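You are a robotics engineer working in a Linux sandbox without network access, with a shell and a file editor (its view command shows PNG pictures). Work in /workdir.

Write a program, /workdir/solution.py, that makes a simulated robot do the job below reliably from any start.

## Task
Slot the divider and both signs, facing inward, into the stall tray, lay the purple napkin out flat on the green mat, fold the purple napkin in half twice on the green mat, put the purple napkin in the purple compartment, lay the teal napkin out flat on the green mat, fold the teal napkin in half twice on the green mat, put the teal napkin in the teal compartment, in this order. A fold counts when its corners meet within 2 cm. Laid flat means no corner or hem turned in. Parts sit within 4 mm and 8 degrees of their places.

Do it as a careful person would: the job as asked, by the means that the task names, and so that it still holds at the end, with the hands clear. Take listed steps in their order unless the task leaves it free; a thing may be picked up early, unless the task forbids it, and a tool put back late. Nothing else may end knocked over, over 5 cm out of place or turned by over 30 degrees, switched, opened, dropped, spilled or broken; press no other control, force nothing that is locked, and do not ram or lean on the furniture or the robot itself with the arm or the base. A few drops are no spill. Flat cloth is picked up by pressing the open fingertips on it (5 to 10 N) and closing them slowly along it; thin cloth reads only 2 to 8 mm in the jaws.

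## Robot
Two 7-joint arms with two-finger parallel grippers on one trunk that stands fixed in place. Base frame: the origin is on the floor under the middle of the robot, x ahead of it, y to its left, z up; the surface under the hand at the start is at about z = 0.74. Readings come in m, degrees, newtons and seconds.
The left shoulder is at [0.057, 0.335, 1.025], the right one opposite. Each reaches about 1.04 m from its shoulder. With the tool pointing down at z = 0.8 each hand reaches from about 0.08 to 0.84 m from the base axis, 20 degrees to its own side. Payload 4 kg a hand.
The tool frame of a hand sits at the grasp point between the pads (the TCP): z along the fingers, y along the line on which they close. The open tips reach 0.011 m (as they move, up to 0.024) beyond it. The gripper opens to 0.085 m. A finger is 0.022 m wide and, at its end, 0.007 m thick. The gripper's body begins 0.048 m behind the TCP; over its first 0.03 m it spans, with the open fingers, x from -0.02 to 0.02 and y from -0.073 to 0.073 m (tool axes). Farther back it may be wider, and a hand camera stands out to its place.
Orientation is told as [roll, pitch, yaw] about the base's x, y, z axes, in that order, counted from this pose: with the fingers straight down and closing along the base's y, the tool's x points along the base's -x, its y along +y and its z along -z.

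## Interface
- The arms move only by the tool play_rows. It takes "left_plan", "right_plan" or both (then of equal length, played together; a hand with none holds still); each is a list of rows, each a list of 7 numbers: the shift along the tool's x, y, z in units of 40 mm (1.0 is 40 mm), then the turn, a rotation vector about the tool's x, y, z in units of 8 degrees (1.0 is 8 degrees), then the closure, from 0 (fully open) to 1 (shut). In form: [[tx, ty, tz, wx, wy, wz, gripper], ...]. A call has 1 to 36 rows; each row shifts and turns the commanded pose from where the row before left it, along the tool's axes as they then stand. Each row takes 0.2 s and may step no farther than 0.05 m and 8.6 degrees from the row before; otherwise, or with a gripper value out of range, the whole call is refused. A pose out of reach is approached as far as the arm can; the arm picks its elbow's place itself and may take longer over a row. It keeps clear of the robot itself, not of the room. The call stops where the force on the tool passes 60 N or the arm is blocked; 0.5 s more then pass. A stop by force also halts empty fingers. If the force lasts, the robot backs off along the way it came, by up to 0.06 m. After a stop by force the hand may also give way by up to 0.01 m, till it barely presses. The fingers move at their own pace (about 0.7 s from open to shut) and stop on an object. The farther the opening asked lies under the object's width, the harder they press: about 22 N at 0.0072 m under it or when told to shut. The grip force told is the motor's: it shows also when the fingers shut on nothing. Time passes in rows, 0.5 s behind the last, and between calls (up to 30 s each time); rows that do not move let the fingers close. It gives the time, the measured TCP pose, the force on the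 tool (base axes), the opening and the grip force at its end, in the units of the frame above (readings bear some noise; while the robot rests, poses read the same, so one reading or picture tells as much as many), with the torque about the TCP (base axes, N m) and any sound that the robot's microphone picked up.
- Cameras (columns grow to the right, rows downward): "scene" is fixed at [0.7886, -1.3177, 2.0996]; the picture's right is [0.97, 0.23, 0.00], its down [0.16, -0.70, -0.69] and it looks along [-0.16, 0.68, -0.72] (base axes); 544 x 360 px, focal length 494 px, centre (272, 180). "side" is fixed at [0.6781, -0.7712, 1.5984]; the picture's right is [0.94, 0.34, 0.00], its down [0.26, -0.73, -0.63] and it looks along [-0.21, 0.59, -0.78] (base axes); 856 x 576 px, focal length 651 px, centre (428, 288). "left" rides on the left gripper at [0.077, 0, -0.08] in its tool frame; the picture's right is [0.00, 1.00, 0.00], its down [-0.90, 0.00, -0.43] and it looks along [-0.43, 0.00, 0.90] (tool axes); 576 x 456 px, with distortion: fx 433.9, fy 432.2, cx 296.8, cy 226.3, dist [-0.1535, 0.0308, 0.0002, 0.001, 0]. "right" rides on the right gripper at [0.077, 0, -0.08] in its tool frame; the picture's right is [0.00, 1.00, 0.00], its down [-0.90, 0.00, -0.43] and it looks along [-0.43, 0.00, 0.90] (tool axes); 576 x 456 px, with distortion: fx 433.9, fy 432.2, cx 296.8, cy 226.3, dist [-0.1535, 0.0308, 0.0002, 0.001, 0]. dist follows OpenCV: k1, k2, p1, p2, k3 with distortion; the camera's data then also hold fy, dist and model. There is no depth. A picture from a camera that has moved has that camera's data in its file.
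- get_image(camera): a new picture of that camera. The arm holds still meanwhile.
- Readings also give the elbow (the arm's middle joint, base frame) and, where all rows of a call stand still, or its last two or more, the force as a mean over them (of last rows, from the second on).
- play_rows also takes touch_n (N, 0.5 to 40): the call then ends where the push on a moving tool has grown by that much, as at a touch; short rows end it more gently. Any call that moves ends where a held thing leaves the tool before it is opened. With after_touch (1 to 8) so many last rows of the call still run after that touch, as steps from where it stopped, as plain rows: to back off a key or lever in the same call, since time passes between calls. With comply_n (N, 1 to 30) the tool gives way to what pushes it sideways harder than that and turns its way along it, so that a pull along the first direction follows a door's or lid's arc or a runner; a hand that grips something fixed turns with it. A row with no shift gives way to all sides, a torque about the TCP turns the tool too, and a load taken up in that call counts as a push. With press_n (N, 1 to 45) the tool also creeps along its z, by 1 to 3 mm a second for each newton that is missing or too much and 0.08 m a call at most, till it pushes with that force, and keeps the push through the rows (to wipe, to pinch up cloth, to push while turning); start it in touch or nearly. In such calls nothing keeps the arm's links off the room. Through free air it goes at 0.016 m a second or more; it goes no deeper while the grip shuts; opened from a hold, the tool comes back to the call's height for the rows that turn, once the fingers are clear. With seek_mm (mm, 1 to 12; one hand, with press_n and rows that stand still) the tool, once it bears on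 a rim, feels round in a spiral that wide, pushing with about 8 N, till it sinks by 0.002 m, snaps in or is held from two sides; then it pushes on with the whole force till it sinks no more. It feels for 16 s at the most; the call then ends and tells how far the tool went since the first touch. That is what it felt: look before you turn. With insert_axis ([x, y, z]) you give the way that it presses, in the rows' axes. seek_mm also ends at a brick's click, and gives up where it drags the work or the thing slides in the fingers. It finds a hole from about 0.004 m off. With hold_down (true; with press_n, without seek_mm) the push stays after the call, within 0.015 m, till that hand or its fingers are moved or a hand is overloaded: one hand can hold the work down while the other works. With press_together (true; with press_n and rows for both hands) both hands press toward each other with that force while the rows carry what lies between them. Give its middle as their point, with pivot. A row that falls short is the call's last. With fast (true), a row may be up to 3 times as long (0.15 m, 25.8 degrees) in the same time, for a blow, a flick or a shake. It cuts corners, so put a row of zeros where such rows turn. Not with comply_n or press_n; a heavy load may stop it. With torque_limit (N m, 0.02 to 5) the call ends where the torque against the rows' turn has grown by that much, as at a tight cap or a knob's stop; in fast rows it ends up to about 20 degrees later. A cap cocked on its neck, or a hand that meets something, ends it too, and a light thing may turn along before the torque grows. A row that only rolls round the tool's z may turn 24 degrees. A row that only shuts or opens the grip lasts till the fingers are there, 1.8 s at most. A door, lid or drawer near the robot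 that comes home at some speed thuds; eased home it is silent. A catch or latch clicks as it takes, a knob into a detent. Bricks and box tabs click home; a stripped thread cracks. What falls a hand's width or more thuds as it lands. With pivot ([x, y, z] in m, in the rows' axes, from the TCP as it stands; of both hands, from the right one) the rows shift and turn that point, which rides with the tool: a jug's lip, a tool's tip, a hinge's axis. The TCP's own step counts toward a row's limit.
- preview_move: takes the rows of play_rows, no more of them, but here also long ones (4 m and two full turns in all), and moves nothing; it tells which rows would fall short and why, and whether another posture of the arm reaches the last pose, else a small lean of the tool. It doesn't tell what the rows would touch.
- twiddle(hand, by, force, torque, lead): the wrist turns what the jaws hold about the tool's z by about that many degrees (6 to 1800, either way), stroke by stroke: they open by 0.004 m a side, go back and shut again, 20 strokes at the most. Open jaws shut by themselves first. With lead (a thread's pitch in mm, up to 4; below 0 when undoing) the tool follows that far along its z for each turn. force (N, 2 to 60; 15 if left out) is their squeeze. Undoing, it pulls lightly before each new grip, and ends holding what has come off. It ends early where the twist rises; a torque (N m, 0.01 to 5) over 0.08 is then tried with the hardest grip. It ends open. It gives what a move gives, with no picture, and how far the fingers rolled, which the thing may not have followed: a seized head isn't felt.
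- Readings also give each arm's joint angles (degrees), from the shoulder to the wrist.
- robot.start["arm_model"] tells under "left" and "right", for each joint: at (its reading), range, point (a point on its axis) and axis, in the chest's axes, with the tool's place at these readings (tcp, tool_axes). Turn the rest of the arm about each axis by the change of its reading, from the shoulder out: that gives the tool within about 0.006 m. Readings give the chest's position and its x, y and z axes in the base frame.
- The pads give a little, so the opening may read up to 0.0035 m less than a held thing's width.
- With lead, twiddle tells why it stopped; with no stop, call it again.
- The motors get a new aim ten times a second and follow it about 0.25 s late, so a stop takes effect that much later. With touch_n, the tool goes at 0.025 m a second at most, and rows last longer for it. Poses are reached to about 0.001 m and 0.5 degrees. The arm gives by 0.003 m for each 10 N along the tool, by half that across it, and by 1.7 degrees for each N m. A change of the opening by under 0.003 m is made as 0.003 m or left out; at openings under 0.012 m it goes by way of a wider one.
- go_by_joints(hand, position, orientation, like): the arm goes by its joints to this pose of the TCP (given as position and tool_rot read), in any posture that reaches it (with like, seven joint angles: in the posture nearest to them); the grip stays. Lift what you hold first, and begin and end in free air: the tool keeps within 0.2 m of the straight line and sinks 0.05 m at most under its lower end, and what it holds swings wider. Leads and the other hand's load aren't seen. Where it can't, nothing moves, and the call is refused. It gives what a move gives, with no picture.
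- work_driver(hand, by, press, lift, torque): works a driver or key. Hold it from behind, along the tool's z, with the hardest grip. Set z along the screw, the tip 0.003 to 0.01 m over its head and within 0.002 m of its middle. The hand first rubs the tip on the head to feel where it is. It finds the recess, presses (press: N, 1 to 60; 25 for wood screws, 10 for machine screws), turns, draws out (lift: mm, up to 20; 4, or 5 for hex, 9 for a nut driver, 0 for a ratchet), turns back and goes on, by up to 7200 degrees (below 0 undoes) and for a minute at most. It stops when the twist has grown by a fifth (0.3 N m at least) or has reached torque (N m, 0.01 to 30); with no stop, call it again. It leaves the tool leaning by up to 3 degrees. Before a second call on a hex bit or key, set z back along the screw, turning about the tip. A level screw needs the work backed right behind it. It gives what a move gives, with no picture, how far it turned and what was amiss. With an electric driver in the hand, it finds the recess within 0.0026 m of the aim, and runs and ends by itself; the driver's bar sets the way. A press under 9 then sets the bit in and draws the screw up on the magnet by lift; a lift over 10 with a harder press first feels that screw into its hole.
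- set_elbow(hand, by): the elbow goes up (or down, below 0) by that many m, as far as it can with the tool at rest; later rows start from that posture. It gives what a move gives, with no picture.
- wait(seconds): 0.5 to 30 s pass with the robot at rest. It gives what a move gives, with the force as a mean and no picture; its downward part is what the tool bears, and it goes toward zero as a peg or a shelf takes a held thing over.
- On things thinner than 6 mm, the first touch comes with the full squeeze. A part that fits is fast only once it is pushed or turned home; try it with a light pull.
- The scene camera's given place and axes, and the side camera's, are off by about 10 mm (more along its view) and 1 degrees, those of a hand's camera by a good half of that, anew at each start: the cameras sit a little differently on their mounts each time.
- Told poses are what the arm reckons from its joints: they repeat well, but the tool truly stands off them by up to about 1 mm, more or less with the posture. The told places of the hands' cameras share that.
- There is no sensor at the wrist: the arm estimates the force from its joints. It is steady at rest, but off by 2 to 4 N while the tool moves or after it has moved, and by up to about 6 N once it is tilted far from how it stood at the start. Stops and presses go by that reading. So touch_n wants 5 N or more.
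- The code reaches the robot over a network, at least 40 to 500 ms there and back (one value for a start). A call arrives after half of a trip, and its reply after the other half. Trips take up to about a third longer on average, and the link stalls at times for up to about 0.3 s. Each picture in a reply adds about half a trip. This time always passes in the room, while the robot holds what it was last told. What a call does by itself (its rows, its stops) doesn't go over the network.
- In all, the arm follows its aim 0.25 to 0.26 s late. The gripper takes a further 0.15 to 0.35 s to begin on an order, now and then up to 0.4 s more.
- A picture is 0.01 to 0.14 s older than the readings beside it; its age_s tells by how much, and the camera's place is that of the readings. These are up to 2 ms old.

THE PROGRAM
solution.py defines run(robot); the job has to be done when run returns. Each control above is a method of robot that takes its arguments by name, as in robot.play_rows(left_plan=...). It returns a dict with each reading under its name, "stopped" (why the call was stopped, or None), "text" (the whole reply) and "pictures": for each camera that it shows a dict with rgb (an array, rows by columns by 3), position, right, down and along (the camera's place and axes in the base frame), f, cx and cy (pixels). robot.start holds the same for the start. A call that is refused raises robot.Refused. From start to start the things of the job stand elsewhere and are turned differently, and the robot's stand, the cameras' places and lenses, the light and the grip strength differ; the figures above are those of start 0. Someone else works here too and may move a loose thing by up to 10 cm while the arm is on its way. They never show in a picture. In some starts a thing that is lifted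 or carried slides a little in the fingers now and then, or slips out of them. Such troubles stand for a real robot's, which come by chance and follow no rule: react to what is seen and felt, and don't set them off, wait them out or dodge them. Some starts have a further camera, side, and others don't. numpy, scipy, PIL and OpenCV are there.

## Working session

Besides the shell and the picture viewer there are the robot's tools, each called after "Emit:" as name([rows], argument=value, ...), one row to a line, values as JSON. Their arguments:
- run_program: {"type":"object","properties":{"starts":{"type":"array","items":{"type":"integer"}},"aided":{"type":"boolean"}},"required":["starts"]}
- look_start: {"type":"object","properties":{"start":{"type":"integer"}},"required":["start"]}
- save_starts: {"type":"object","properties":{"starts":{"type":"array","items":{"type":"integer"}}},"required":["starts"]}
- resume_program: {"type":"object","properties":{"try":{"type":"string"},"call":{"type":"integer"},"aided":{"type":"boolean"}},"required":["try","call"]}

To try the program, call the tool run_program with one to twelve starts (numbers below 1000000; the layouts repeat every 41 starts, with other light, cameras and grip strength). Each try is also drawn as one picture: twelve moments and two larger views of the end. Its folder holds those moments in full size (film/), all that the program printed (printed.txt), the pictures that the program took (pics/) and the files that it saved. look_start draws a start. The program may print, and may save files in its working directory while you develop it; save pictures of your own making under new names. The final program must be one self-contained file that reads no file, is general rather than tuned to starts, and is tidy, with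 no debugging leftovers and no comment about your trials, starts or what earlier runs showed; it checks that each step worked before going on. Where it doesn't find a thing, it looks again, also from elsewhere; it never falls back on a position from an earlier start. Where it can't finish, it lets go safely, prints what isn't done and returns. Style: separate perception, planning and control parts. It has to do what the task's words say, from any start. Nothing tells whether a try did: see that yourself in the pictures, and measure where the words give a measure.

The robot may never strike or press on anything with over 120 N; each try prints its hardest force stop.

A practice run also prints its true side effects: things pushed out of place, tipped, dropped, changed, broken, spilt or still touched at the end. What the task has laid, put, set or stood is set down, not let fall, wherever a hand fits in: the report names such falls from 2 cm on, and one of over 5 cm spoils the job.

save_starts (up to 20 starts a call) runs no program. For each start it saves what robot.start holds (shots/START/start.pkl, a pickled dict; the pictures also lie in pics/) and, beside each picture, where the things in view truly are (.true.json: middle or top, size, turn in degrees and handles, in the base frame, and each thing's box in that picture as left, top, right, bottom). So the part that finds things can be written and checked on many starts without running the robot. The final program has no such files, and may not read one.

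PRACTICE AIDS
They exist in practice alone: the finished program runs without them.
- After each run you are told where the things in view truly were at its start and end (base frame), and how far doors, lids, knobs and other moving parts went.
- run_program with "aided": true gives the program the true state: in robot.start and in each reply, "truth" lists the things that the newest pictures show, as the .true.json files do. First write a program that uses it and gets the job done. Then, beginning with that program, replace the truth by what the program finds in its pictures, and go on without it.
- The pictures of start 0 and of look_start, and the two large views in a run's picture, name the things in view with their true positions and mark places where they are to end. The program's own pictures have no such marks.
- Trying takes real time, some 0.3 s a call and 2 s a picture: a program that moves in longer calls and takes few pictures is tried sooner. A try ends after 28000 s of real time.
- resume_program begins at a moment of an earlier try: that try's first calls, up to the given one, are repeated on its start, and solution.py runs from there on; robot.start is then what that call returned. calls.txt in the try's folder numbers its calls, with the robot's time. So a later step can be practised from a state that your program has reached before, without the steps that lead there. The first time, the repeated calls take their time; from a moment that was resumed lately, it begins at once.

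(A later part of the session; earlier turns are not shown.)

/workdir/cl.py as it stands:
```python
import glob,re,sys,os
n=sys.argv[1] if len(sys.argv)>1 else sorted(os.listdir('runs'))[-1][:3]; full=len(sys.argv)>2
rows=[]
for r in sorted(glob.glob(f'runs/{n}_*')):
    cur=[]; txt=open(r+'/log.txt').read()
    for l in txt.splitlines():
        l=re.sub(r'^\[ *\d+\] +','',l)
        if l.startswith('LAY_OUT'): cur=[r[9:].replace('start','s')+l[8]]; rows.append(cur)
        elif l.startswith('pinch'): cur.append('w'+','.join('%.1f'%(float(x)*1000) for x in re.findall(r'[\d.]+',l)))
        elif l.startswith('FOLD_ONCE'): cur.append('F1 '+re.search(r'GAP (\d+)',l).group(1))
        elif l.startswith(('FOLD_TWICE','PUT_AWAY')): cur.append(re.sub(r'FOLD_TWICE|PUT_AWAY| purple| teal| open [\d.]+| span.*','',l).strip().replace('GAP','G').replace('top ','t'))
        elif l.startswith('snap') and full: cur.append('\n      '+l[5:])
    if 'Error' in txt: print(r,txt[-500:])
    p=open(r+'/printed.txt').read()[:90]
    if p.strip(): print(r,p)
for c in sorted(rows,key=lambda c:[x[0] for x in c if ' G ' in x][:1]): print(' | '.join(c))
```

Emit:
run_program(starts=[1,2,3,4,5,6,7,8,13,15,16,37], aided=true)

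```text
start 1: the program ran to its end; ended at 396 s after 159 calls; force stops 0; side effects: none; picture: runs/027_start1/film.png
truly, at the start (base frame, m): plywood divider middle [0.662, -0.141, 0.767], turned -115.0 degrees; stall sign middle [0.643, -0.079, 0.776], turned -115.0 degrees; stall sign middle [0.602, -0.166, 0.776], turned -115.0 degrees; purple napkin middle [0.37, 0.29, 0.74], its own corners [[0.23, 0.43, 0.74], [0.23, 0.15, 0.74], [0.51, 0.15, 0.74], [0.51, 0.43, 0.74]], 100% lying open; green mat top [0.4, -0.035, 0.74], turned -90.0 degrees; purple compartment top [0.33, -0.37, 0.745], turned -90.0 degrees; teal napkin middle [0.67, 0.29, 0.74], its own corners [[0.53, 0.43, 0.74], [0.53, 0.15, 0.74], [0.81, 0.15, 0.74], [0.81, 0.43, 0.74]], 100% lying open; teal compartment top [0.521, -0.37, 0.745], turned -90.0 degrees; sign block middle [0.642, -0.132, 0.75], turned -115.0 degrees; stall tray middle [0.435, -0.37, 0.757], turned -90.0 degrees
truly, at the end (base frame, m): plywood divider middle [0.662, -0.141, 0.767], turned -115.0 degrees; stall sign middle [0.643, -0.079, 0.776], turned -115.0 degrees; stall sign middle [0.602, -0.166, 0.776], turned -115.0 degrees; purple napkin middle [0.349, -0.349, 0.756], its own corners [[0.268, -0.318, 0.746], [0.285, -0.302, 0.745], [0.333, -0.252, 0.777], [0.387, -0.247, 0.776]], 28% lying open; green mat top [0.4, -0.035, 0.74], turned -90.0 degrees; purple compartment top [0.33, -0.37, 0.745], turned -90.0 degrees; teal napkin middle [0.515, -0.377, 0.752], its own corners [[0.452, -0.315, 0.747], [0.493, -0.309, 0.745], [0.477, -0.304, 0.745], [0.475, -0.307, 0.745]], 19% lying open; teal compartment top [0.521, -0.37, 0.745], turned -90.0 degrees; stall tray middle [0.435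, -0.37, 0.757], turned -90.0 degrees

start 2: the program ran to its end; ended at 395 s after 178 calls; force stops 0; side effects: none; picture: runs/027_start2/film.png
truly, at the start (base frame, m): plywood divider middle [0.657, -0.111, 0.767], turned -81.0 degrees; stall sign middle [0.606, -0.07, 0.776], turned -81.0 degrees; stall sign middle [0.62, -0.165, 0.776], turned -81.0 degrees; purple napkin middle [0.37, 0.29, 0.74], its own corners [[0.23, 0.43, 0.74], [0.23, 0.15, 0.74], [0.51, 0.15, 0.74], [0.51, 0.43, 0.74]], 100% lying open; green mat top [0.4, -0.035, 0.74], turned -90.0 degrees; purple compartment top [0.331, -0.37, 0.745], turned -90.0 degrees; teal napkin middle [0.67, 0.29, 0.74], its own corners [[0.53, 0.43, 0.74], [0.53, 0.15, 0.74], [0.81, 0.15, 0.74], [0.81, 0.43, 0.74]], 100% lying open; teal compartment top [0.522, -0.37, 0.745], turned -90.0 degrees; stall tray middle [0.435, -0.37, 0.757], turned -90.0 degrees; sign block middle [0.635, -0.115, 0.75], turned -81.0 degrees
truly, at the end (base frame, m): plywood divider middle [0.657, -0.111, 0.767], turned -81.0 degrees; stall sign middle [0.606, -0.07, 0.776], turned -81.0 degrees; stall sign middle [0.62, -0.165, 0.776], turned -81.0 degrees; purple napkin middle [0.334, -0.371, 0.748], its own corners [[0.262, -0.316, 0.747], [0.265, -0.31, 0.745], [0.263, -0.31, 0.746], [0.272, -0.308, 0.746]], 23% lying open; green mat top [0.4, -0.035, 0.74], turned -90.0 degrees; purple compartment top [0.331, -0.37, 0.745], turned -90.0 degrees; teal napkin middle [0.53, -0.38, 0.75], its own corners [[0.456, -0.335, 0.751], [0.478, -0.336, 0.745], [0.465, -0.321, 0.745], [0.468, -0.316, 0.745]], 20% lying open; teal compartment top [0.522, -0.37, 0.745], turned -90.0 degrees; stall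 tray middle [0.435, -0.37, 0.757], turned -90.0 degrees

start 3: the program ran to its end; ended at 387 s after 166 calls; force stops 0; side effects: none; picture: runs/027_start3/film.png
truly, at the start (base frame, m): plywood divider middle [0.665, -0.106, 0.767], turned -82.0 degrees; stall sign middle [0.614, -0.065, 0.776], turned -82.0 degrees; stall sign middle [0.628, -0.16, 0.776], turned -82.0 degrees; purple napkin middle [0.37, 0.29, 0.74], its own corners [[0.23, 0.43, 0.74], [0.23, 0.15, 0.74], [0.51, 0.15, 0.74], [0.51, 0.43, 0.74]], 100% lying open; green mat top [0.4, -0.035, 0.74], turned -90.0 degrees; purple compartment top [0.331, -0.37, 0.745], turned -90.0 degrees; teal napkin middle [0.67, 0.29, 0.74], its own corners [[0.53, 0.43, 0.74], [0.53, 0.15, 0.74], [0.81, 0.15, 0.74], [0.81, 0.43, 0.74]], 100% lying open; teal compartment top [0.522, -0.37, 0.745], turned -90.0 degrees; stall tray middle [0.435, -0.37, 0.757], turned -90.0 degrees; sign block middle [0.643, -0.109, 0.75], turned -82.0 degrees
truly, at the end (base frame, m): plywood divider middle [0.665, -0.106, 0.767], turned -82.0 degrees; stall sign middle [0.614, -0.065, 0.776], turned -82.0 degrees; stall sign middle [0.628, -0.16, 0.776], turned -82.0 degrees; purple napkin middle [0.324, -0.375, 0.752], its own corners [[0.261, -0.321, 0.749], [0.27, -0.314, 0.745], [0.266, -0.31, 0.745], [0.269, -0.311, 0.747]], 19% lying open; green mat top [0.4, -0.035, 0.74], turned -90.0 degrees; purple compartment top [0.331, -0.37, 0.745], turned -90.0 degrees; teal napkin middle [0.525, -0.376, 0.749], its own corners [[0.451, -0.329, 0.747], [0.465, -0.308, 0.745], [0.462, -0.308, 0.746], [0.462, -0.318, 0.746]], 23% lying open; teal compartment top [0.522, -0.37, 0.745],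 turned -90.0 degrees; stall tray middle [0.435, -0.37, 0.757], turned -90.0 degrees

start 4: the program ran to its end; ended at 400 s after 165 calls; force stops 0; side effects: none; picture: runs/027_start4/film.png
truly, at the start (base frame, m): plywood divider middle [0.662, 0.003, 0.767], turned -88.0 degrees; stall sign middle [0.617, 0.05, 0.776], turned -88.0 degrees; stall sign middle [0.619, -0.046, 0.776], turned -88.0 degrees; purple napkin middle [0.37, 0.39, 0.74], its own corners [[0.23, 0.53, 0.74], [0.23, 0.25, 0.74], [0.51, 0.25, 0.74], [0.51, 0.53, 0.74]], 100% lying open; green mat top [0.4, 0.065, 0.74], turned -90.0 degrees; purple compartment top [0.33, -0.27, 0.745], turned -90.0 degrees; teal napkin middle [0.67, 0.39, 0.74], its own corners [[0.53, 0.53, 0.74], [0.53, 0.25, 0.74], [0.81, 0.25, 0.74], [0.81, 0.53, 0.74]], 100% lying open; teal compartment top [0.521, -0.27, 0.745], turned -90.0 degrees; sign block middle [0.64, 0.003, 0.75], turned -88.0 degrees; stall tray middle [0.435, -0.27, 0.757], turned -90.0 degrees
truly, at the end (base frame, m): plywood divider middle [0.662, 0.003, 0.767], turned -88.0 degrees; stall sign middle [0.617, 0.05, 0.776], turned -88.0 degrees; stall sign middle [0.619, -0.046, 0.776], turned -88.0 degrees; purple napkin middle [0.333, -0.276, 0.749], its own corners [[0.256, -0.225, 0.745], [0.272, -0.212, 0.745], [0.271, -0.212, 0.746], [0.28, -0.206, 0.745]], 22% lying open; green mat top [0.4, 0.065, 0.74], turned -90.0 degrees; purple compartment top [0.331, -0.27, 0.745], turned -90.0 degrees; teal napkin middle [0.52, -0.273, 0.749], its own corners [[0.457, -0.213, 0.747], [0.444, -0.219, 0.745], [0.45, -0.205, 0.746], [0.471, -0.205, 0.746]], 24% lying open; teal compartment top [0.522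, -0.27, 0.745], turned -90.0 degrees; stall tray middle [0.435, -0.27, 0.757], turned -90.0 degrees

start 5: the program ran to its end; ended at 371 s after 166 calls; force stops 0; side effects: none; picture: runs/027_start5/film.png
truly, at the start (base frame, m): plywood divider middle [0.711, -0.045, 0.767], turned -85.0 degrees; stall sign middle [0.663, -0.002, 0.776], turned -85.0 degrees; stall sign middle [0.671, -0.097, 0.776], turned -85.0 degrees; purple napkin middle [0.42, 0.34, 0.74], its own corners [[0.28, 0.48, 0.74], [0.28, 0.2, 0.74], [0.56, 0.2, 0.74], [0.56, 0.48, 0.74]], 100% lying open; green mat top [0.45, 0.015, 0.74], turned -90.0 degrees; purple compartment top [0.38, -0.32, 0.745], turned -90.0 degrees; teal napkin middle [0.72, 0.34, 0.74], its own corners [[0.58, 0.48, 0.74], [0.58, 0.2, 0.74], [0.86, 0.2, 0.74], [0.86, 0.48, 0.74]], 100% lying open; teal compartment top [0.571, -0.32, 0.745], turned -90.0 degrees; sign block middle [0.689, -0.047, 0.75], turned -85.0 degrees; stall tray middle [0.485, -0.32, 0.757], turned -90.0 degrees
truly, at the end (base frame, m): plywood divider middle [0.711, -0.045, 0.767], turned -85.0 degrees; stall sign middle [0.663, -0.002, 0.776], turned -85.0 degrees; stall sign middle [0.671, -0.097, 0.776], turned -85.0 degrees; purple napkin middle [0.382, -0.322, 0.749], its own corners [[0.31, -0.264, 0.747], [0.32, -0.259, 0.745], [0.317, -0.256, 0.746], [0.319, -0.258, 0.746]], 24% lying open; green mat top [0.45, 0.015, 0.74], turned -90.0 degrees; purple compartment top [0.38, -0.32, 0.745], turned -90.0 degrees; teal napkin middle [0.59, -0.302, 0.757], its own corners [[0.505, -0.289, 0.745], [0.549, -0.26, 0.745], [0.653, -0.201, 0.766], [0.634, -0.221, 0.784]], 29% lying open; teal compartment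 top [0.571, -0.32, 0.745], turned -90.0 degrees; stall tray middle [0.485, -0.32, 0.757], turned -90.0 degrees

start 6: the program ran to its end; ended at 365 s after 160 calls; force stops 0; side effects: none; picture: runs/027_start6/film.png
truly, at the start (base frame, m): plywood divider middle [0.662, -0.104, 0.767], turned -91.0 degrees; stall sign middle [0.619, -0.055, 0.776], turned -91.0 degrees; stall sign middle [0.617, -0.151, 0.776], turned -91.0 degrees; purple napkin middle [0.37, 0.29, 0.74], its own corners [[0.23, 0.43, 0.74], [0.23, 0.15, 0.74], [0.51, 0.15, 0.74], [0.51, 0.43, 0.74]], 100% lying open; green mat top [0.4, -0.035, 0.74], turned -90.0 degrees; purple compartment top [0.331, -0.37, 0.745], turned -90.0 degrees; teal napkin middle [0.67, 0.29, 0.74], its own corners [[0.53, 0.43, 0.74], [0.53, 0.15, 0.74], [0.81, 0.15, 0.74], [0.81, 0.43, 0.74]], 100% lying open; teal compartment top [0.522, -0.37, 0.745], turned -90.0 degrees; stall tray middle [0.435, -0.37, 0.757], turned -90.0 degrees; sign block middle [0.64, -0.103, 0.75], turned -91.0 degrees
truly, at the end (base frame, m): plywood divider middle [0.662, -0.104, 0.767], turned -91.0 degrees; stall sign middle [0.619, -0.055, 0.776], turned -91.0 degrees; stall sign middle [0.617, -0.151, 0.776], turned -91.0 degrees; purple napkin middle [0.329, -0.379, 0.749], its own corners [[0.261, -0.326, 0.747], [0.262, -0.321, 0.745], [0.255, -0.322, 0.746], [0.256, -0.329, 0.746]], 22% lying open; green mat top [0.4, -0.035, 0.74], turned -90.0 degrees; purple compartment top [0.331, -0.37, 0.745], turned -90.0 degrees; teal napkin middle [0.525, -0.37, 0.751], its own corners [[0.456, -0.314, 0.759], [0.475, -0.315, 0.745], [0.464, -0.306, 0.761], [0.478, -0.302, 0.761]], 22%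 lying open; teal compartment top [0.522, -0.37, 0.745], turned -90.0 degrees; stall tray middle [0.435, -0.37, 0.757], turned -90.0 degrees

start 7: the program ran to its end; ended at 394 s after 159 calls; force stops 0; side effects: none; picture: runs/027_start7/film.png
truly, at the start (base frame, m): plywood divider middle [0.657, -0.096, 0.767], turned -82.0 degrees; stall sign middle [0.607, -0.054, 0.776], turned -82.0 degrees; stall sign middle [0.62, -0.149, 0.776], turned -82.0 degrees; purple napkin middle [0.37, 0.29, 0.74], its own corners [[0.23, 0.43, 0.74], [0.23, 0.15, 0.74], [0.51, 0.15, 0.74], [0.51, 0.43, 0.74]], 100% lying open; green mat top [0.4, -0.035, 0.74], turned -90.0 degrees; purple compartment top [0.33, -0.37, 0.745], turned -90.0 degrees; teal napkin middle [0.67, 0.29, 0.74], its own corners [[0.53, 0.43, 0.74], [0.53, 0.15, 0.74], [0.81, 0.15, 0.74], [0.81, 0.43, 0.74]], 100% lying open; teal compartment top [0.521, -0.37, 0.745], turned -90.0 degrees; sign block middle [0.635, -0.099, 0.75], turned -82.0 degrees; stall tray middle [0.435, -0.37, 0.757], turned -90.0 degrees
truly, at the end (base frame, m): plywood divider middle [0.657, -0.096, 0.767], turned -82.0 degrees; stall sign middle [0.607, -0.054, 0.776], turned -82.0 degrees; stall sign middle [0.62, -0.149, 0.776], turned -82.0 degrees; purple napkin middle [0.348, -0.349, 0.758], its own corners [[0.246, -0.325, 0.745], [0.295, -0.324, 0.745], [0.391, -0.266, 0.772], [0.401, -0.259, 0.771]], 26% lying open; green mat top [0.4, -0.035, 0.74], turned -90.0 degrees; purple compartment top [0.33, -0.37, 0.745], turned -90.0 degrees; teal napkin middle [0.523, -0.375, 0.752], its own corners [[0.449, -0.336, 0.746], [0.463, -0.313, 0.745], [0.456, -0.308, 0.746], [0.468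, -0.32, 0.746]], 22% lying open; teal compartment top [0.521, -0.37, 0.745], turned -90.0 degrees; stall tray middle [0.435, -0.37, 0.757], turned -90.0 degrees

start 8: the program ran to its end; ended at 323 s after 150 calls; force stops 0; side effects: none; picture: runs/027_start8/film.png
truly, at the start (base frame, m): plywood divider middle [0.715, -0.056, 0.767], turned -96.0 degrees; stall sign middle [0.676, -0.003, 0.776], turned -96.0 degrees; stall sign middle [0.666, -0.099, 0.776], turned -96.0 degrees; purple napkin middle [0.42, 0.34, 0.74], its own corners [[0.28, 0.48, 0.74], [0.28, 0.2, 0.74], [0.56, 0.2, 0.74], [0.56, 0.48, 0.74]], 100% lying open; green mat top [0.45, 0.015, 0.74], turned -90.0 degrees; purple compartment top [0.381, -0.32, 0.745], turned -90.0 degrees; teal napkin middle [0.72, 0.34, 0.74], its own corners [[0.58, 0.48, 0.74], [0.58, 0.2, 0.74], [0.86, 0.2, 0.74], [0.86, 0.48, 0.74]], 100% lying open; teal compartment top [0.572, -0.32, 0.745], turned -90.0 degrees; stall tray middle [0.485, -0.32, 0.757], turned -90.0 degrees; sign block middle [0.693, -0.054, 0.75], turned -96.0 degrees
truly, at the end (base frame, m): plywood divider middle [0.715, -0.056, 0.767], turned -96.0 degrees; stall sign middle [0.676, -0.003, 0.776], turned -96.0 degrees; stall sign middle [0.666, -0.099, 0.776], turned -96.0 degrees; purple napkin middle [0.384, -0.311, 0.752], its own corners [[0.328, -0.251, 0.753], [0.324, -0.272, 0.745], [0.362, -0.228, 0.768], [0.367, -0.228, 0.767]], 22% lying open; green mat top [0.45, 0.015, 0.74], turned -90.0 degrees; purple compartment top [0.381, -0.32, 0.745], turned -90.0 degrees; teal napkin middle [0.496, 0.0, 0.743], its own corners [[0.442, 0.118, 0.741], [0.427, -0.105, 0.741], [0.431,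 -0.109, 0.74], [0.439, 0.114, 0.74]], 38% lying open; teal compartment top [0.572, -0.32, 0.745], turned -90.0 degrees; stall tray middle [0.485, -0.32, 0.757], turned -90.0 degrees
Stopped: the right hand does not get to where it is sent. Not done: fold the teal napkin in half again; put the teal napkin in its compartment.

start 13: the program ran to its end; ended at 359 s after 161 calls; force stops 0; side effects: none; picture: runs/027_start13/film.png
truly, at the start (base frame, m): plywood divider middle [0.667, -0.008, 0.767], turned -96.0 degrees; stall sign middle [0.628, 0.044, 0.776], turned -96.0 degrees; stall sign middle [0.619, -0.051, 0.776], turned -96.0 degrees; purple napkin middle [0.37, 0.39, 0.74], its own corners [[0.23, 0.53, 0.74], [0.23, 0.25, 0.74], [0.51, 0.25, 0.74], [0.51, 0.53, 0.74]], 100% lying open; green mat top [0.4, 0.065, 0.74], turned -90.0 degrees; purple compartment top [0.33, -0.27, 0.745], turned -90.0 degrees; teal napkin middle [0.67, 0.39, 0.74], its own corners [[0.53, 0.53, 0.74], [0.53, 0.25, 0.74], [0.81, 0.25, 0.74], [0.81, 0.53, 0.74]], 100% lying open; teal compartment top [0.521, -0.27, 0.745], turned -90.0 degrees; stall tray middle [0.435, -0.27, 0.757], turned -90.0 degrees; sign block middle [0.645, -0.006, 0.75], turned -96.0 degrees
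truly, at the end (base frame, m): plywood divider middle [0.667, -0.008, 0.767], turned -96.0 degrees; stall sign middle [0.628, 0.044, 0.776], turned -96.0 degrees; stall sign middle [0.619, -0.051, 0.776], turned -96.0 degrees; purple napkin middle [0.334, -0.271, 0.749], its own corners [[0.265, -0.209, 0.747], [0.269, -0.211, 0.745], [0.268, -0.206, 0.746], [0.268, -0.209, 0.746]], 24% lying open; green mat top [0.4, 0.065, 0.74], turned -90.0 degrees; purple compartment top [0.33, -0.27, 0.745], turned -90.0 degrees; teal napkin middle [0.514, -0.274, 0.75], its own corners [[0.454, -0.209, 0.754], [0.481, -0.202, 0.745], [0.468, -0.198, 0.745], [0.468, -0.198, 0.746]], 21% lying open; teal compartment top [0.521, -0.27, 0.745], turned -90.0 degrees; stall tray middle [0.435, -0.27, 0.757], turned -90.0 degrees

start 15: the program ran to its end; ended at 366 s after 166 calls; force stops 0; side effects: none; picture: runs/027_start15/film.png
truly, at the start (base frame, m): plywood divider middle [0.663, -0.05, 0.767], turned -104.0 degrees; stall sign middle [0.631, 0.007, 0.776], turned -104.0 degrees; stall sign middle [0.609, -0.087, 0.776], turned -104.0 degrees; purple napkin middle [0.37, 0.34, 0.74], its own corners [[0.23, 0.48, 0.74], [0.23, 0.2, 0.74], [0.51, 0.2, 0.74], [0.51, 0.48, 0.74]], 100% lying open; green mat top [0.4, 0.015, 0.74], turned -90.0 degrees; purple compartment top [0.331, -0.32, 0.745], turned -90.0 degrees; teal napkin middle [0.67, 0.34, 0.74], its own corners [[0.53, 0.48, 0.74], [0.53, 0.2, 0.74], [0.81, 0.2, 0.74], [0.81, 0.48, 0.74]], 100% lying open; teal compartment top [0.522, -0.32, 0.745], turned -90.0 degrees; sign block middle [0.641, -0.045, 0.75], turned -104.0 degrees; stall tray middle [0.435, -0.32, 0.757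], turned -90.0 degrees
truly, at the end (base frame, m): plywood divider middle [0.666, -0.05, 0.767], turned -102.0 degrees; stall sign middle [0.633, 0.006, 0.776], turned -102.0 degrees; stall sign middle [0.613, -0.088, 0.776], turned -102.0 degrees; purple napkin middle [0.334, -0.318, 0.749], its own corners [[0.262, -0.263, 0.746], [0.265, -0.261, 0.745], [0.268, -0.253, 0.745], [0.277, -0.248, 0.746]], 24% lying open; green mat top [0.4, 0.015, 0.74], turned -90.0 degrees; purple compartment top [0.331, -0.32, 0.745], turned -90.0 degrees; teal napkin middle [0.519, -0.315, 0.753], its own corners [[0.48, -0.251, 0.766], [0.452, -0.252, 0.748], [0.47, -0.23, 0.745], [0.545, -0.247, 0.748]], 22% lying open; teal compartment top [0.522, -0.32, 0.745], turned -90.0 degrees; stall tray middle [0.435, -0.32, 0.757], turned -90.0 degrees

start 16: the program ran to its end; ended at 381 s after 166 calls; force stops 0; side effects: none; picture: runs/027_start16/film.png
truly, at the start (base frame, m): plywood divider middle [0.712, -0.095, 0.767], turned -90.0 degrees; stall sign middle [0.668, -0.047, 0.776], turned -90.0 degrees; stall sign middle [0.668, -0.143, 0.776], turned -90.0 degrees; purple napkin middle [0.42, 0.29, 0.74], its own corners [[0.28, 0.43, 0.74], [0.28, 0.15, 0.74], [0.56, 0.15, 0.74], [0.56, 0.43, 0.74]], 100% lying open; green mat top [0.45, -0.035, 0.74], turned -90.0 degrees; purple compartment top [0.38, -0.37, 0.745], turned -90.0 degrees; teal napkin middle [0.72, 0.29, 0.74], its own corners [[0.58, 0.43, 0.74], [0.58, 0.15, 0.74], [0.86, 0.15, 0.74], [0.86, 0.43, 0.74]], 100% lying open; teal compartment top [0.571, -0.37, 0.745], turned -90.0 degrees; sign block middle [0.69, -0.095, 0.75], turned -90.0 degrees; stall tray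 middle [0.485, -0.37, 0.757], turned -90.0 degrees
truly, at the end (base frame, m): plywood divider middle [0.712, -0.095, 0.767], turned -90.0 degrees; stall sign middle [0.668, -0.047, 0.776], turned -90.0 degrees; stall sign middle [0.668, -0.143, 0.776], turned -90.0 degrees; purple napkin middle [0.371, -0.378, 0.755], its own corners [[0.329, -0.311, 0.751], [0.364, -0.306, 0.769], [0.37, -0.315, 0.781], [0.336, -0.307, 0.761]], 18% lying open; green mat top [0.45, -0.035, 0.74], turned -90.0 degrees; purple compartment top [0.381, -0.37, 0.745], turned -90.0 degrees; teal napkin middle [0.569, -0.371, 0.751], its own corners [[0.495, -0.321, 0.746], [0.504, -0.313, 0.745], [0.498, -0.308, 0.746], [0.509, -0.305, 0.746]], 23% lying open; teal compartment top [0.572, -0.37, 0.745], turned -90.0 degrees; stall tray middle [0.485, -0.37, 0.757], turned -90.0 degrees

start 37: the program ran to its end; ended at 362 s after 159 calls; force stops 0; side effects: none; picture: runs/027_start37/film.png
truly, at the start (base frame, m): plywood divider middle [0.662, -0.095, 0.767], turned -90.0 degrees; stall sign middle [0.618, -0.047, 0.776], turned -90.0 degrees; stall sign middle [0.618, -0.143, 0.776], turned -90.0 degrees; purple napkin middle [0.37, 0.29, 0.74], its own corners [[0.23, 0.43, 0.74], [0.23, 0.15, 0.74], [0.51, 0.15, 0.74], [0.51, 0.43, 0.74]], 100% lying open; green mat top [0.4, -0.035, 0.74], turned -90.0 degrees; purple compartment top [0.331, -0.37, 0.745], turned -90.0 degrees; teal napkin middle [0.67, 0.29, 0.74], its own corners [[0.53, 0.43, 0.74], [0.53, 0.15, 0.74], [0.81, 0.15, 0.74], [0.81, 0.43, 0.74]], 100% lying open; teal compartment top [0.522, -0.37, 0.745], turned -90.0 degrees; stall tray middle [0.435, -0.37, 0.757],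 turned -90.0 degrees; sign block middle [0.64, -0.095, 0.75], turned -90.0 degrees
truly, at the end (base frame, m): plywood divider middle [0.662, -0.095, 0.767], turned -90.0 degrees; stall sign middle [0.618, -0.047, 0.776], turned -90.0 degrees; stall sign middle [0.618, -0.143, 0.776], turned -90.0 degrees; purple napkin middle [0.339, -0.377, 0.751], its own corners [[0.259, -0.312, 0.75], [0.279, -0.331, 0.746], [0.282, -0.318, 0.745], [0.284, -0.313, 0.747]], 22% lying open; green mat top [0.4, -0.035, 0.74], turned -90.0 degrees; purple compartment top [0.331, -0.37, 0.745], turned -90.0 degrees; teal napkin middle [0.523, -0.374, 0.749], its own corners [[0.453, -0.315, 0.747], [0.453, -0.318, 0.745], [0.452, -0.314, 0.746], [0.457, -0.312, 0.746]], 23% lying open; teal compartment top [0.522, -0.37, 0.745], turned -90.0 degrees; stall tray middle [0.435, -0.37, 0.757], turned -90.0 degrees
```

```bash
cd /workdir; python cl.py
```

```text
runs/027_start8 Stopped: the right hand does not get to where it is sent. Not done: fold the teal napkin i
s1p | w1.7,2.0 | F1 3 | w5.9 | P (-24,-24,0) (-13,-13,0) (5,16,0) (33,21,0) t26 G 73 | w1.7 | a (-50,-38,6) (-33,-22,5) (14,27,37) (68,32,36) t39 G 141
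s13p | w1.6,2.0 | F1 4 | w2.3 | P (0,1,1) (0,-3,0) (1,2,0) (0,0,1) t17 G 6 | w2.0 | a (-2,0,7) (1,-2,5) (0,2,6) (0,0,6) t24 G 5
s37t | w1.9,1.9 | F1 1 | w1.9 | P (0,1,1) (-1,-4,0) (0,0,0) (1,3,1) t21 G 7 | w1.9 | a (0,0,7) (0,-3,5) (-1,0,6) (3,2,6) t25 G 7
s4t | w1.9,1.9 | F1 1 | w4.0 | P (0,-2,2) (-8,-6,0) (-2,3,1) (11,5,1) t26 G 23 | w1.9 | a (1,-2,7) (-11,-8,5) (-5,5,6) (15,5,6) t33 G 30
s6p | w3.2,1.6 | F1 7 | w3.7 | P (3,-2,1) (1,1,0) (-2,4,1) (-2,-3,1) t19 G 7 | w2.1 | a (2,-1,7) (3,3,5) (-3,2,6) (-2,-4,6) t33 G 10
s7t | w1.7,1.7 | F1 2 | w2.4 | P (-3,-8,2) (2,4,0) (-2,7,1) (4,-4,1) t22 G 16 | w1.9 | a (-10,-16,6) (4,6,5) (-3,11,6) (9,0,6) t35 G 28
s1t | w1.7,2.0 | F1 1 | w2.0 | w2.0 | Q (-19,8,0) (13,-7,4) (4,-1,0) (0,-1,3) t37 G 36 | w2.5 | a (-22,-6,7) (18,0,5) (2,4,5) (0,1,5) t45 G 41
s13t | w1.6,2.0 | F1 2 | w4.0 | w2.3 | Q (-10,0,6) (7,-6,0) (2,2,0) (0,3,0) t41 G 19 | w2.3 | a (-13,-7,14) (13,0,5) (0,3,5) (0,3,6) t36 G 29
s16p | w1.9,1.7 | F1 2 | w2.9 | w1.9 | Q (-21,15,6) (12,-17,37) (22,-12,44) (-14,13,16) t49 G 64 | w1.9 | a (-20,-1,10) (14,3,30) (20,-5,41) (-13,3,20) t54 G 51
s3p | w2.0,1.5 | F1 3 | w2.7 | w3.2 | Q (2,4,10) (-3,-16,0) (0,6,0) (2,5,1) t41 G 24 | w2.0 | a (-5,-7,9) (3,0,5) (0,4,5) (2,3,7) t39 G 12
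s6t | w2.1,2.1 | F1 1 | w2.8 | w2.1 | Q (-7,2,6) (2,-15,0) (-4,5,6) (10,6,12) t25 G 26 | w2.1 | a (-12,-4,18) (6,-5,5) (-4,3,21) (9,7,21) t30 G 25
s8p | w1.4,1.4 | F1 3 | w2.9 | w2.9 | Q (1,5,10) (-6,-20,0) (0,8,0) (4,5,1) t40 G 28 | w1.4 | a (-17,-6,13) (-21,-27,5) (16,16,28) (21,16,27) t50 G 65
s15p | w1.6,2.0 | F1 7 | w2.0 | R (-1,0,1) (-3,-6,0) (3,2,1) (1,4,1) t21 G 12 | w1.6 | a (-6,-6,6) (-3,-4,5) (0,3,5) (9,8,6) t22 G 21
s16t | w1.9,1.9 | F1 1 | w1.9 | R (-3,-5,2) (-1,-2,0) (-1,3,1) (5,4,1) t29 G 13 | w1.9 | a (-6,-9,6) (2,-1,5) (-3,3,6) (7,6,6) t31 G 21
s2p | w1.6,2.0 | F1 1 | w2.3 | R (-2,-3,1) (-1,0,0) (-2,1,1) (5,2,1) t18 G 9 | w2.0 | a (-3,-5,7) (0,1,5) (-2,1,6) (6,3,6) t26 G 12
s3t | w1.5,2.0 | F1 1 | w2.7 | R (-8,-11,1) (3,4,0) (4,8,0) (1,-1,1) t21 G 23 | w2.0 | a (-9,-13,7) (5,7,5) (2,7,6) (2,-2,6) t29 G 25
s5p | w1.6,1.6 | F1 3 | w2.4 | R (-4,-3,2) (1,-1,0) (4,4,1) (0,0,1) t24 G 12 | w2.0 | a (-6,-4,7) (3,0,5) (0,3,6) (2,1,6) t23 G 11
s8t | w1.4,1.4 | F1 4 | w3.2 | R (5,108,1) (-6,-104,1) (-2,-109,0) (3,105,0) t45 G 6
s15t | w2.0,1.6 | F1 1 | w1.6 | w2.0 | S (-11,-2,23) (-25,-18,2) (-16,13,0) (55,8,4) t37 G 85 | w2.0 | a (-6,-6,26) (-34,-7,8) (-16,14,5) (58,-2,8) t36 G 93
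s2t | w2.0,1.6 | F1 2 | w3.1 | w2.0 | S (-9,5,20) (-5,-12,0) (11,-3,0) (3,10,1) t44 G 29 | w2.0 | a (-10,-8,11) (11,-9,5) (-1,6,5) (1,11,5) t34 G 23
s37p | w1.9,1.6 | F1 3 | w1.6 | w1.9 | S (-11,11,3) (-9,-16,2) (8,0,0) (12,4,2) t33 G 30 | w1.9 | a (-17,6,10) (3,-12,6) (5,0,5) (7,5,7) t42 G 27
s4p | w1.9,1.5 | F1 7 | w1.9 | w2.5 | S (-8,-2,1) (-2,-2,0) (0,-1,0) (10,5,0) t28 G 19 | w1.9 | a (-13,-11,5) (2,1,5) (1,1,6) (10,7,5) t34 G 30
s5t | w1.6,2.0 | F1 1 | w4.4 | w2.0 | S (-52,1,0) (-17,-16,0) (53,10,0) (17,5,8) t28 G 106 | w1.6 | a (-80,-46,5) (-36,-17,5) (67,41,26) (48,21,44) t58 G 173
s7p | w1.7,1.9 | F1 1 | w3.6 | w1.9 | S (-25,8,0) (-13,-6,0) (24,-17,3) (15,14,0) t42 G 56 | w1.7 | a (-87,-31,5) (-38,-30,5) (57,27,32) (67,34,31) t52 G 170
```

```bash
cd /workdir; wc -l src/*.py; cat build.sh
```

```text
  106 src/a_head.py
  478 src/b_see.py
  202 src/c_plan.py
  149 src/d_control.py
  366 src/e_job.py
   92 src/z_dev.py
 1393 total
cd /workdir; cat src/[a-e]_*.py > solution.py
[ "$1" = dev ] && cat src/z_dev.py ${2:-var.py} >> solution.py
python -m pyflakes solution.py 2>/dev/null; python -c "import solution"
```

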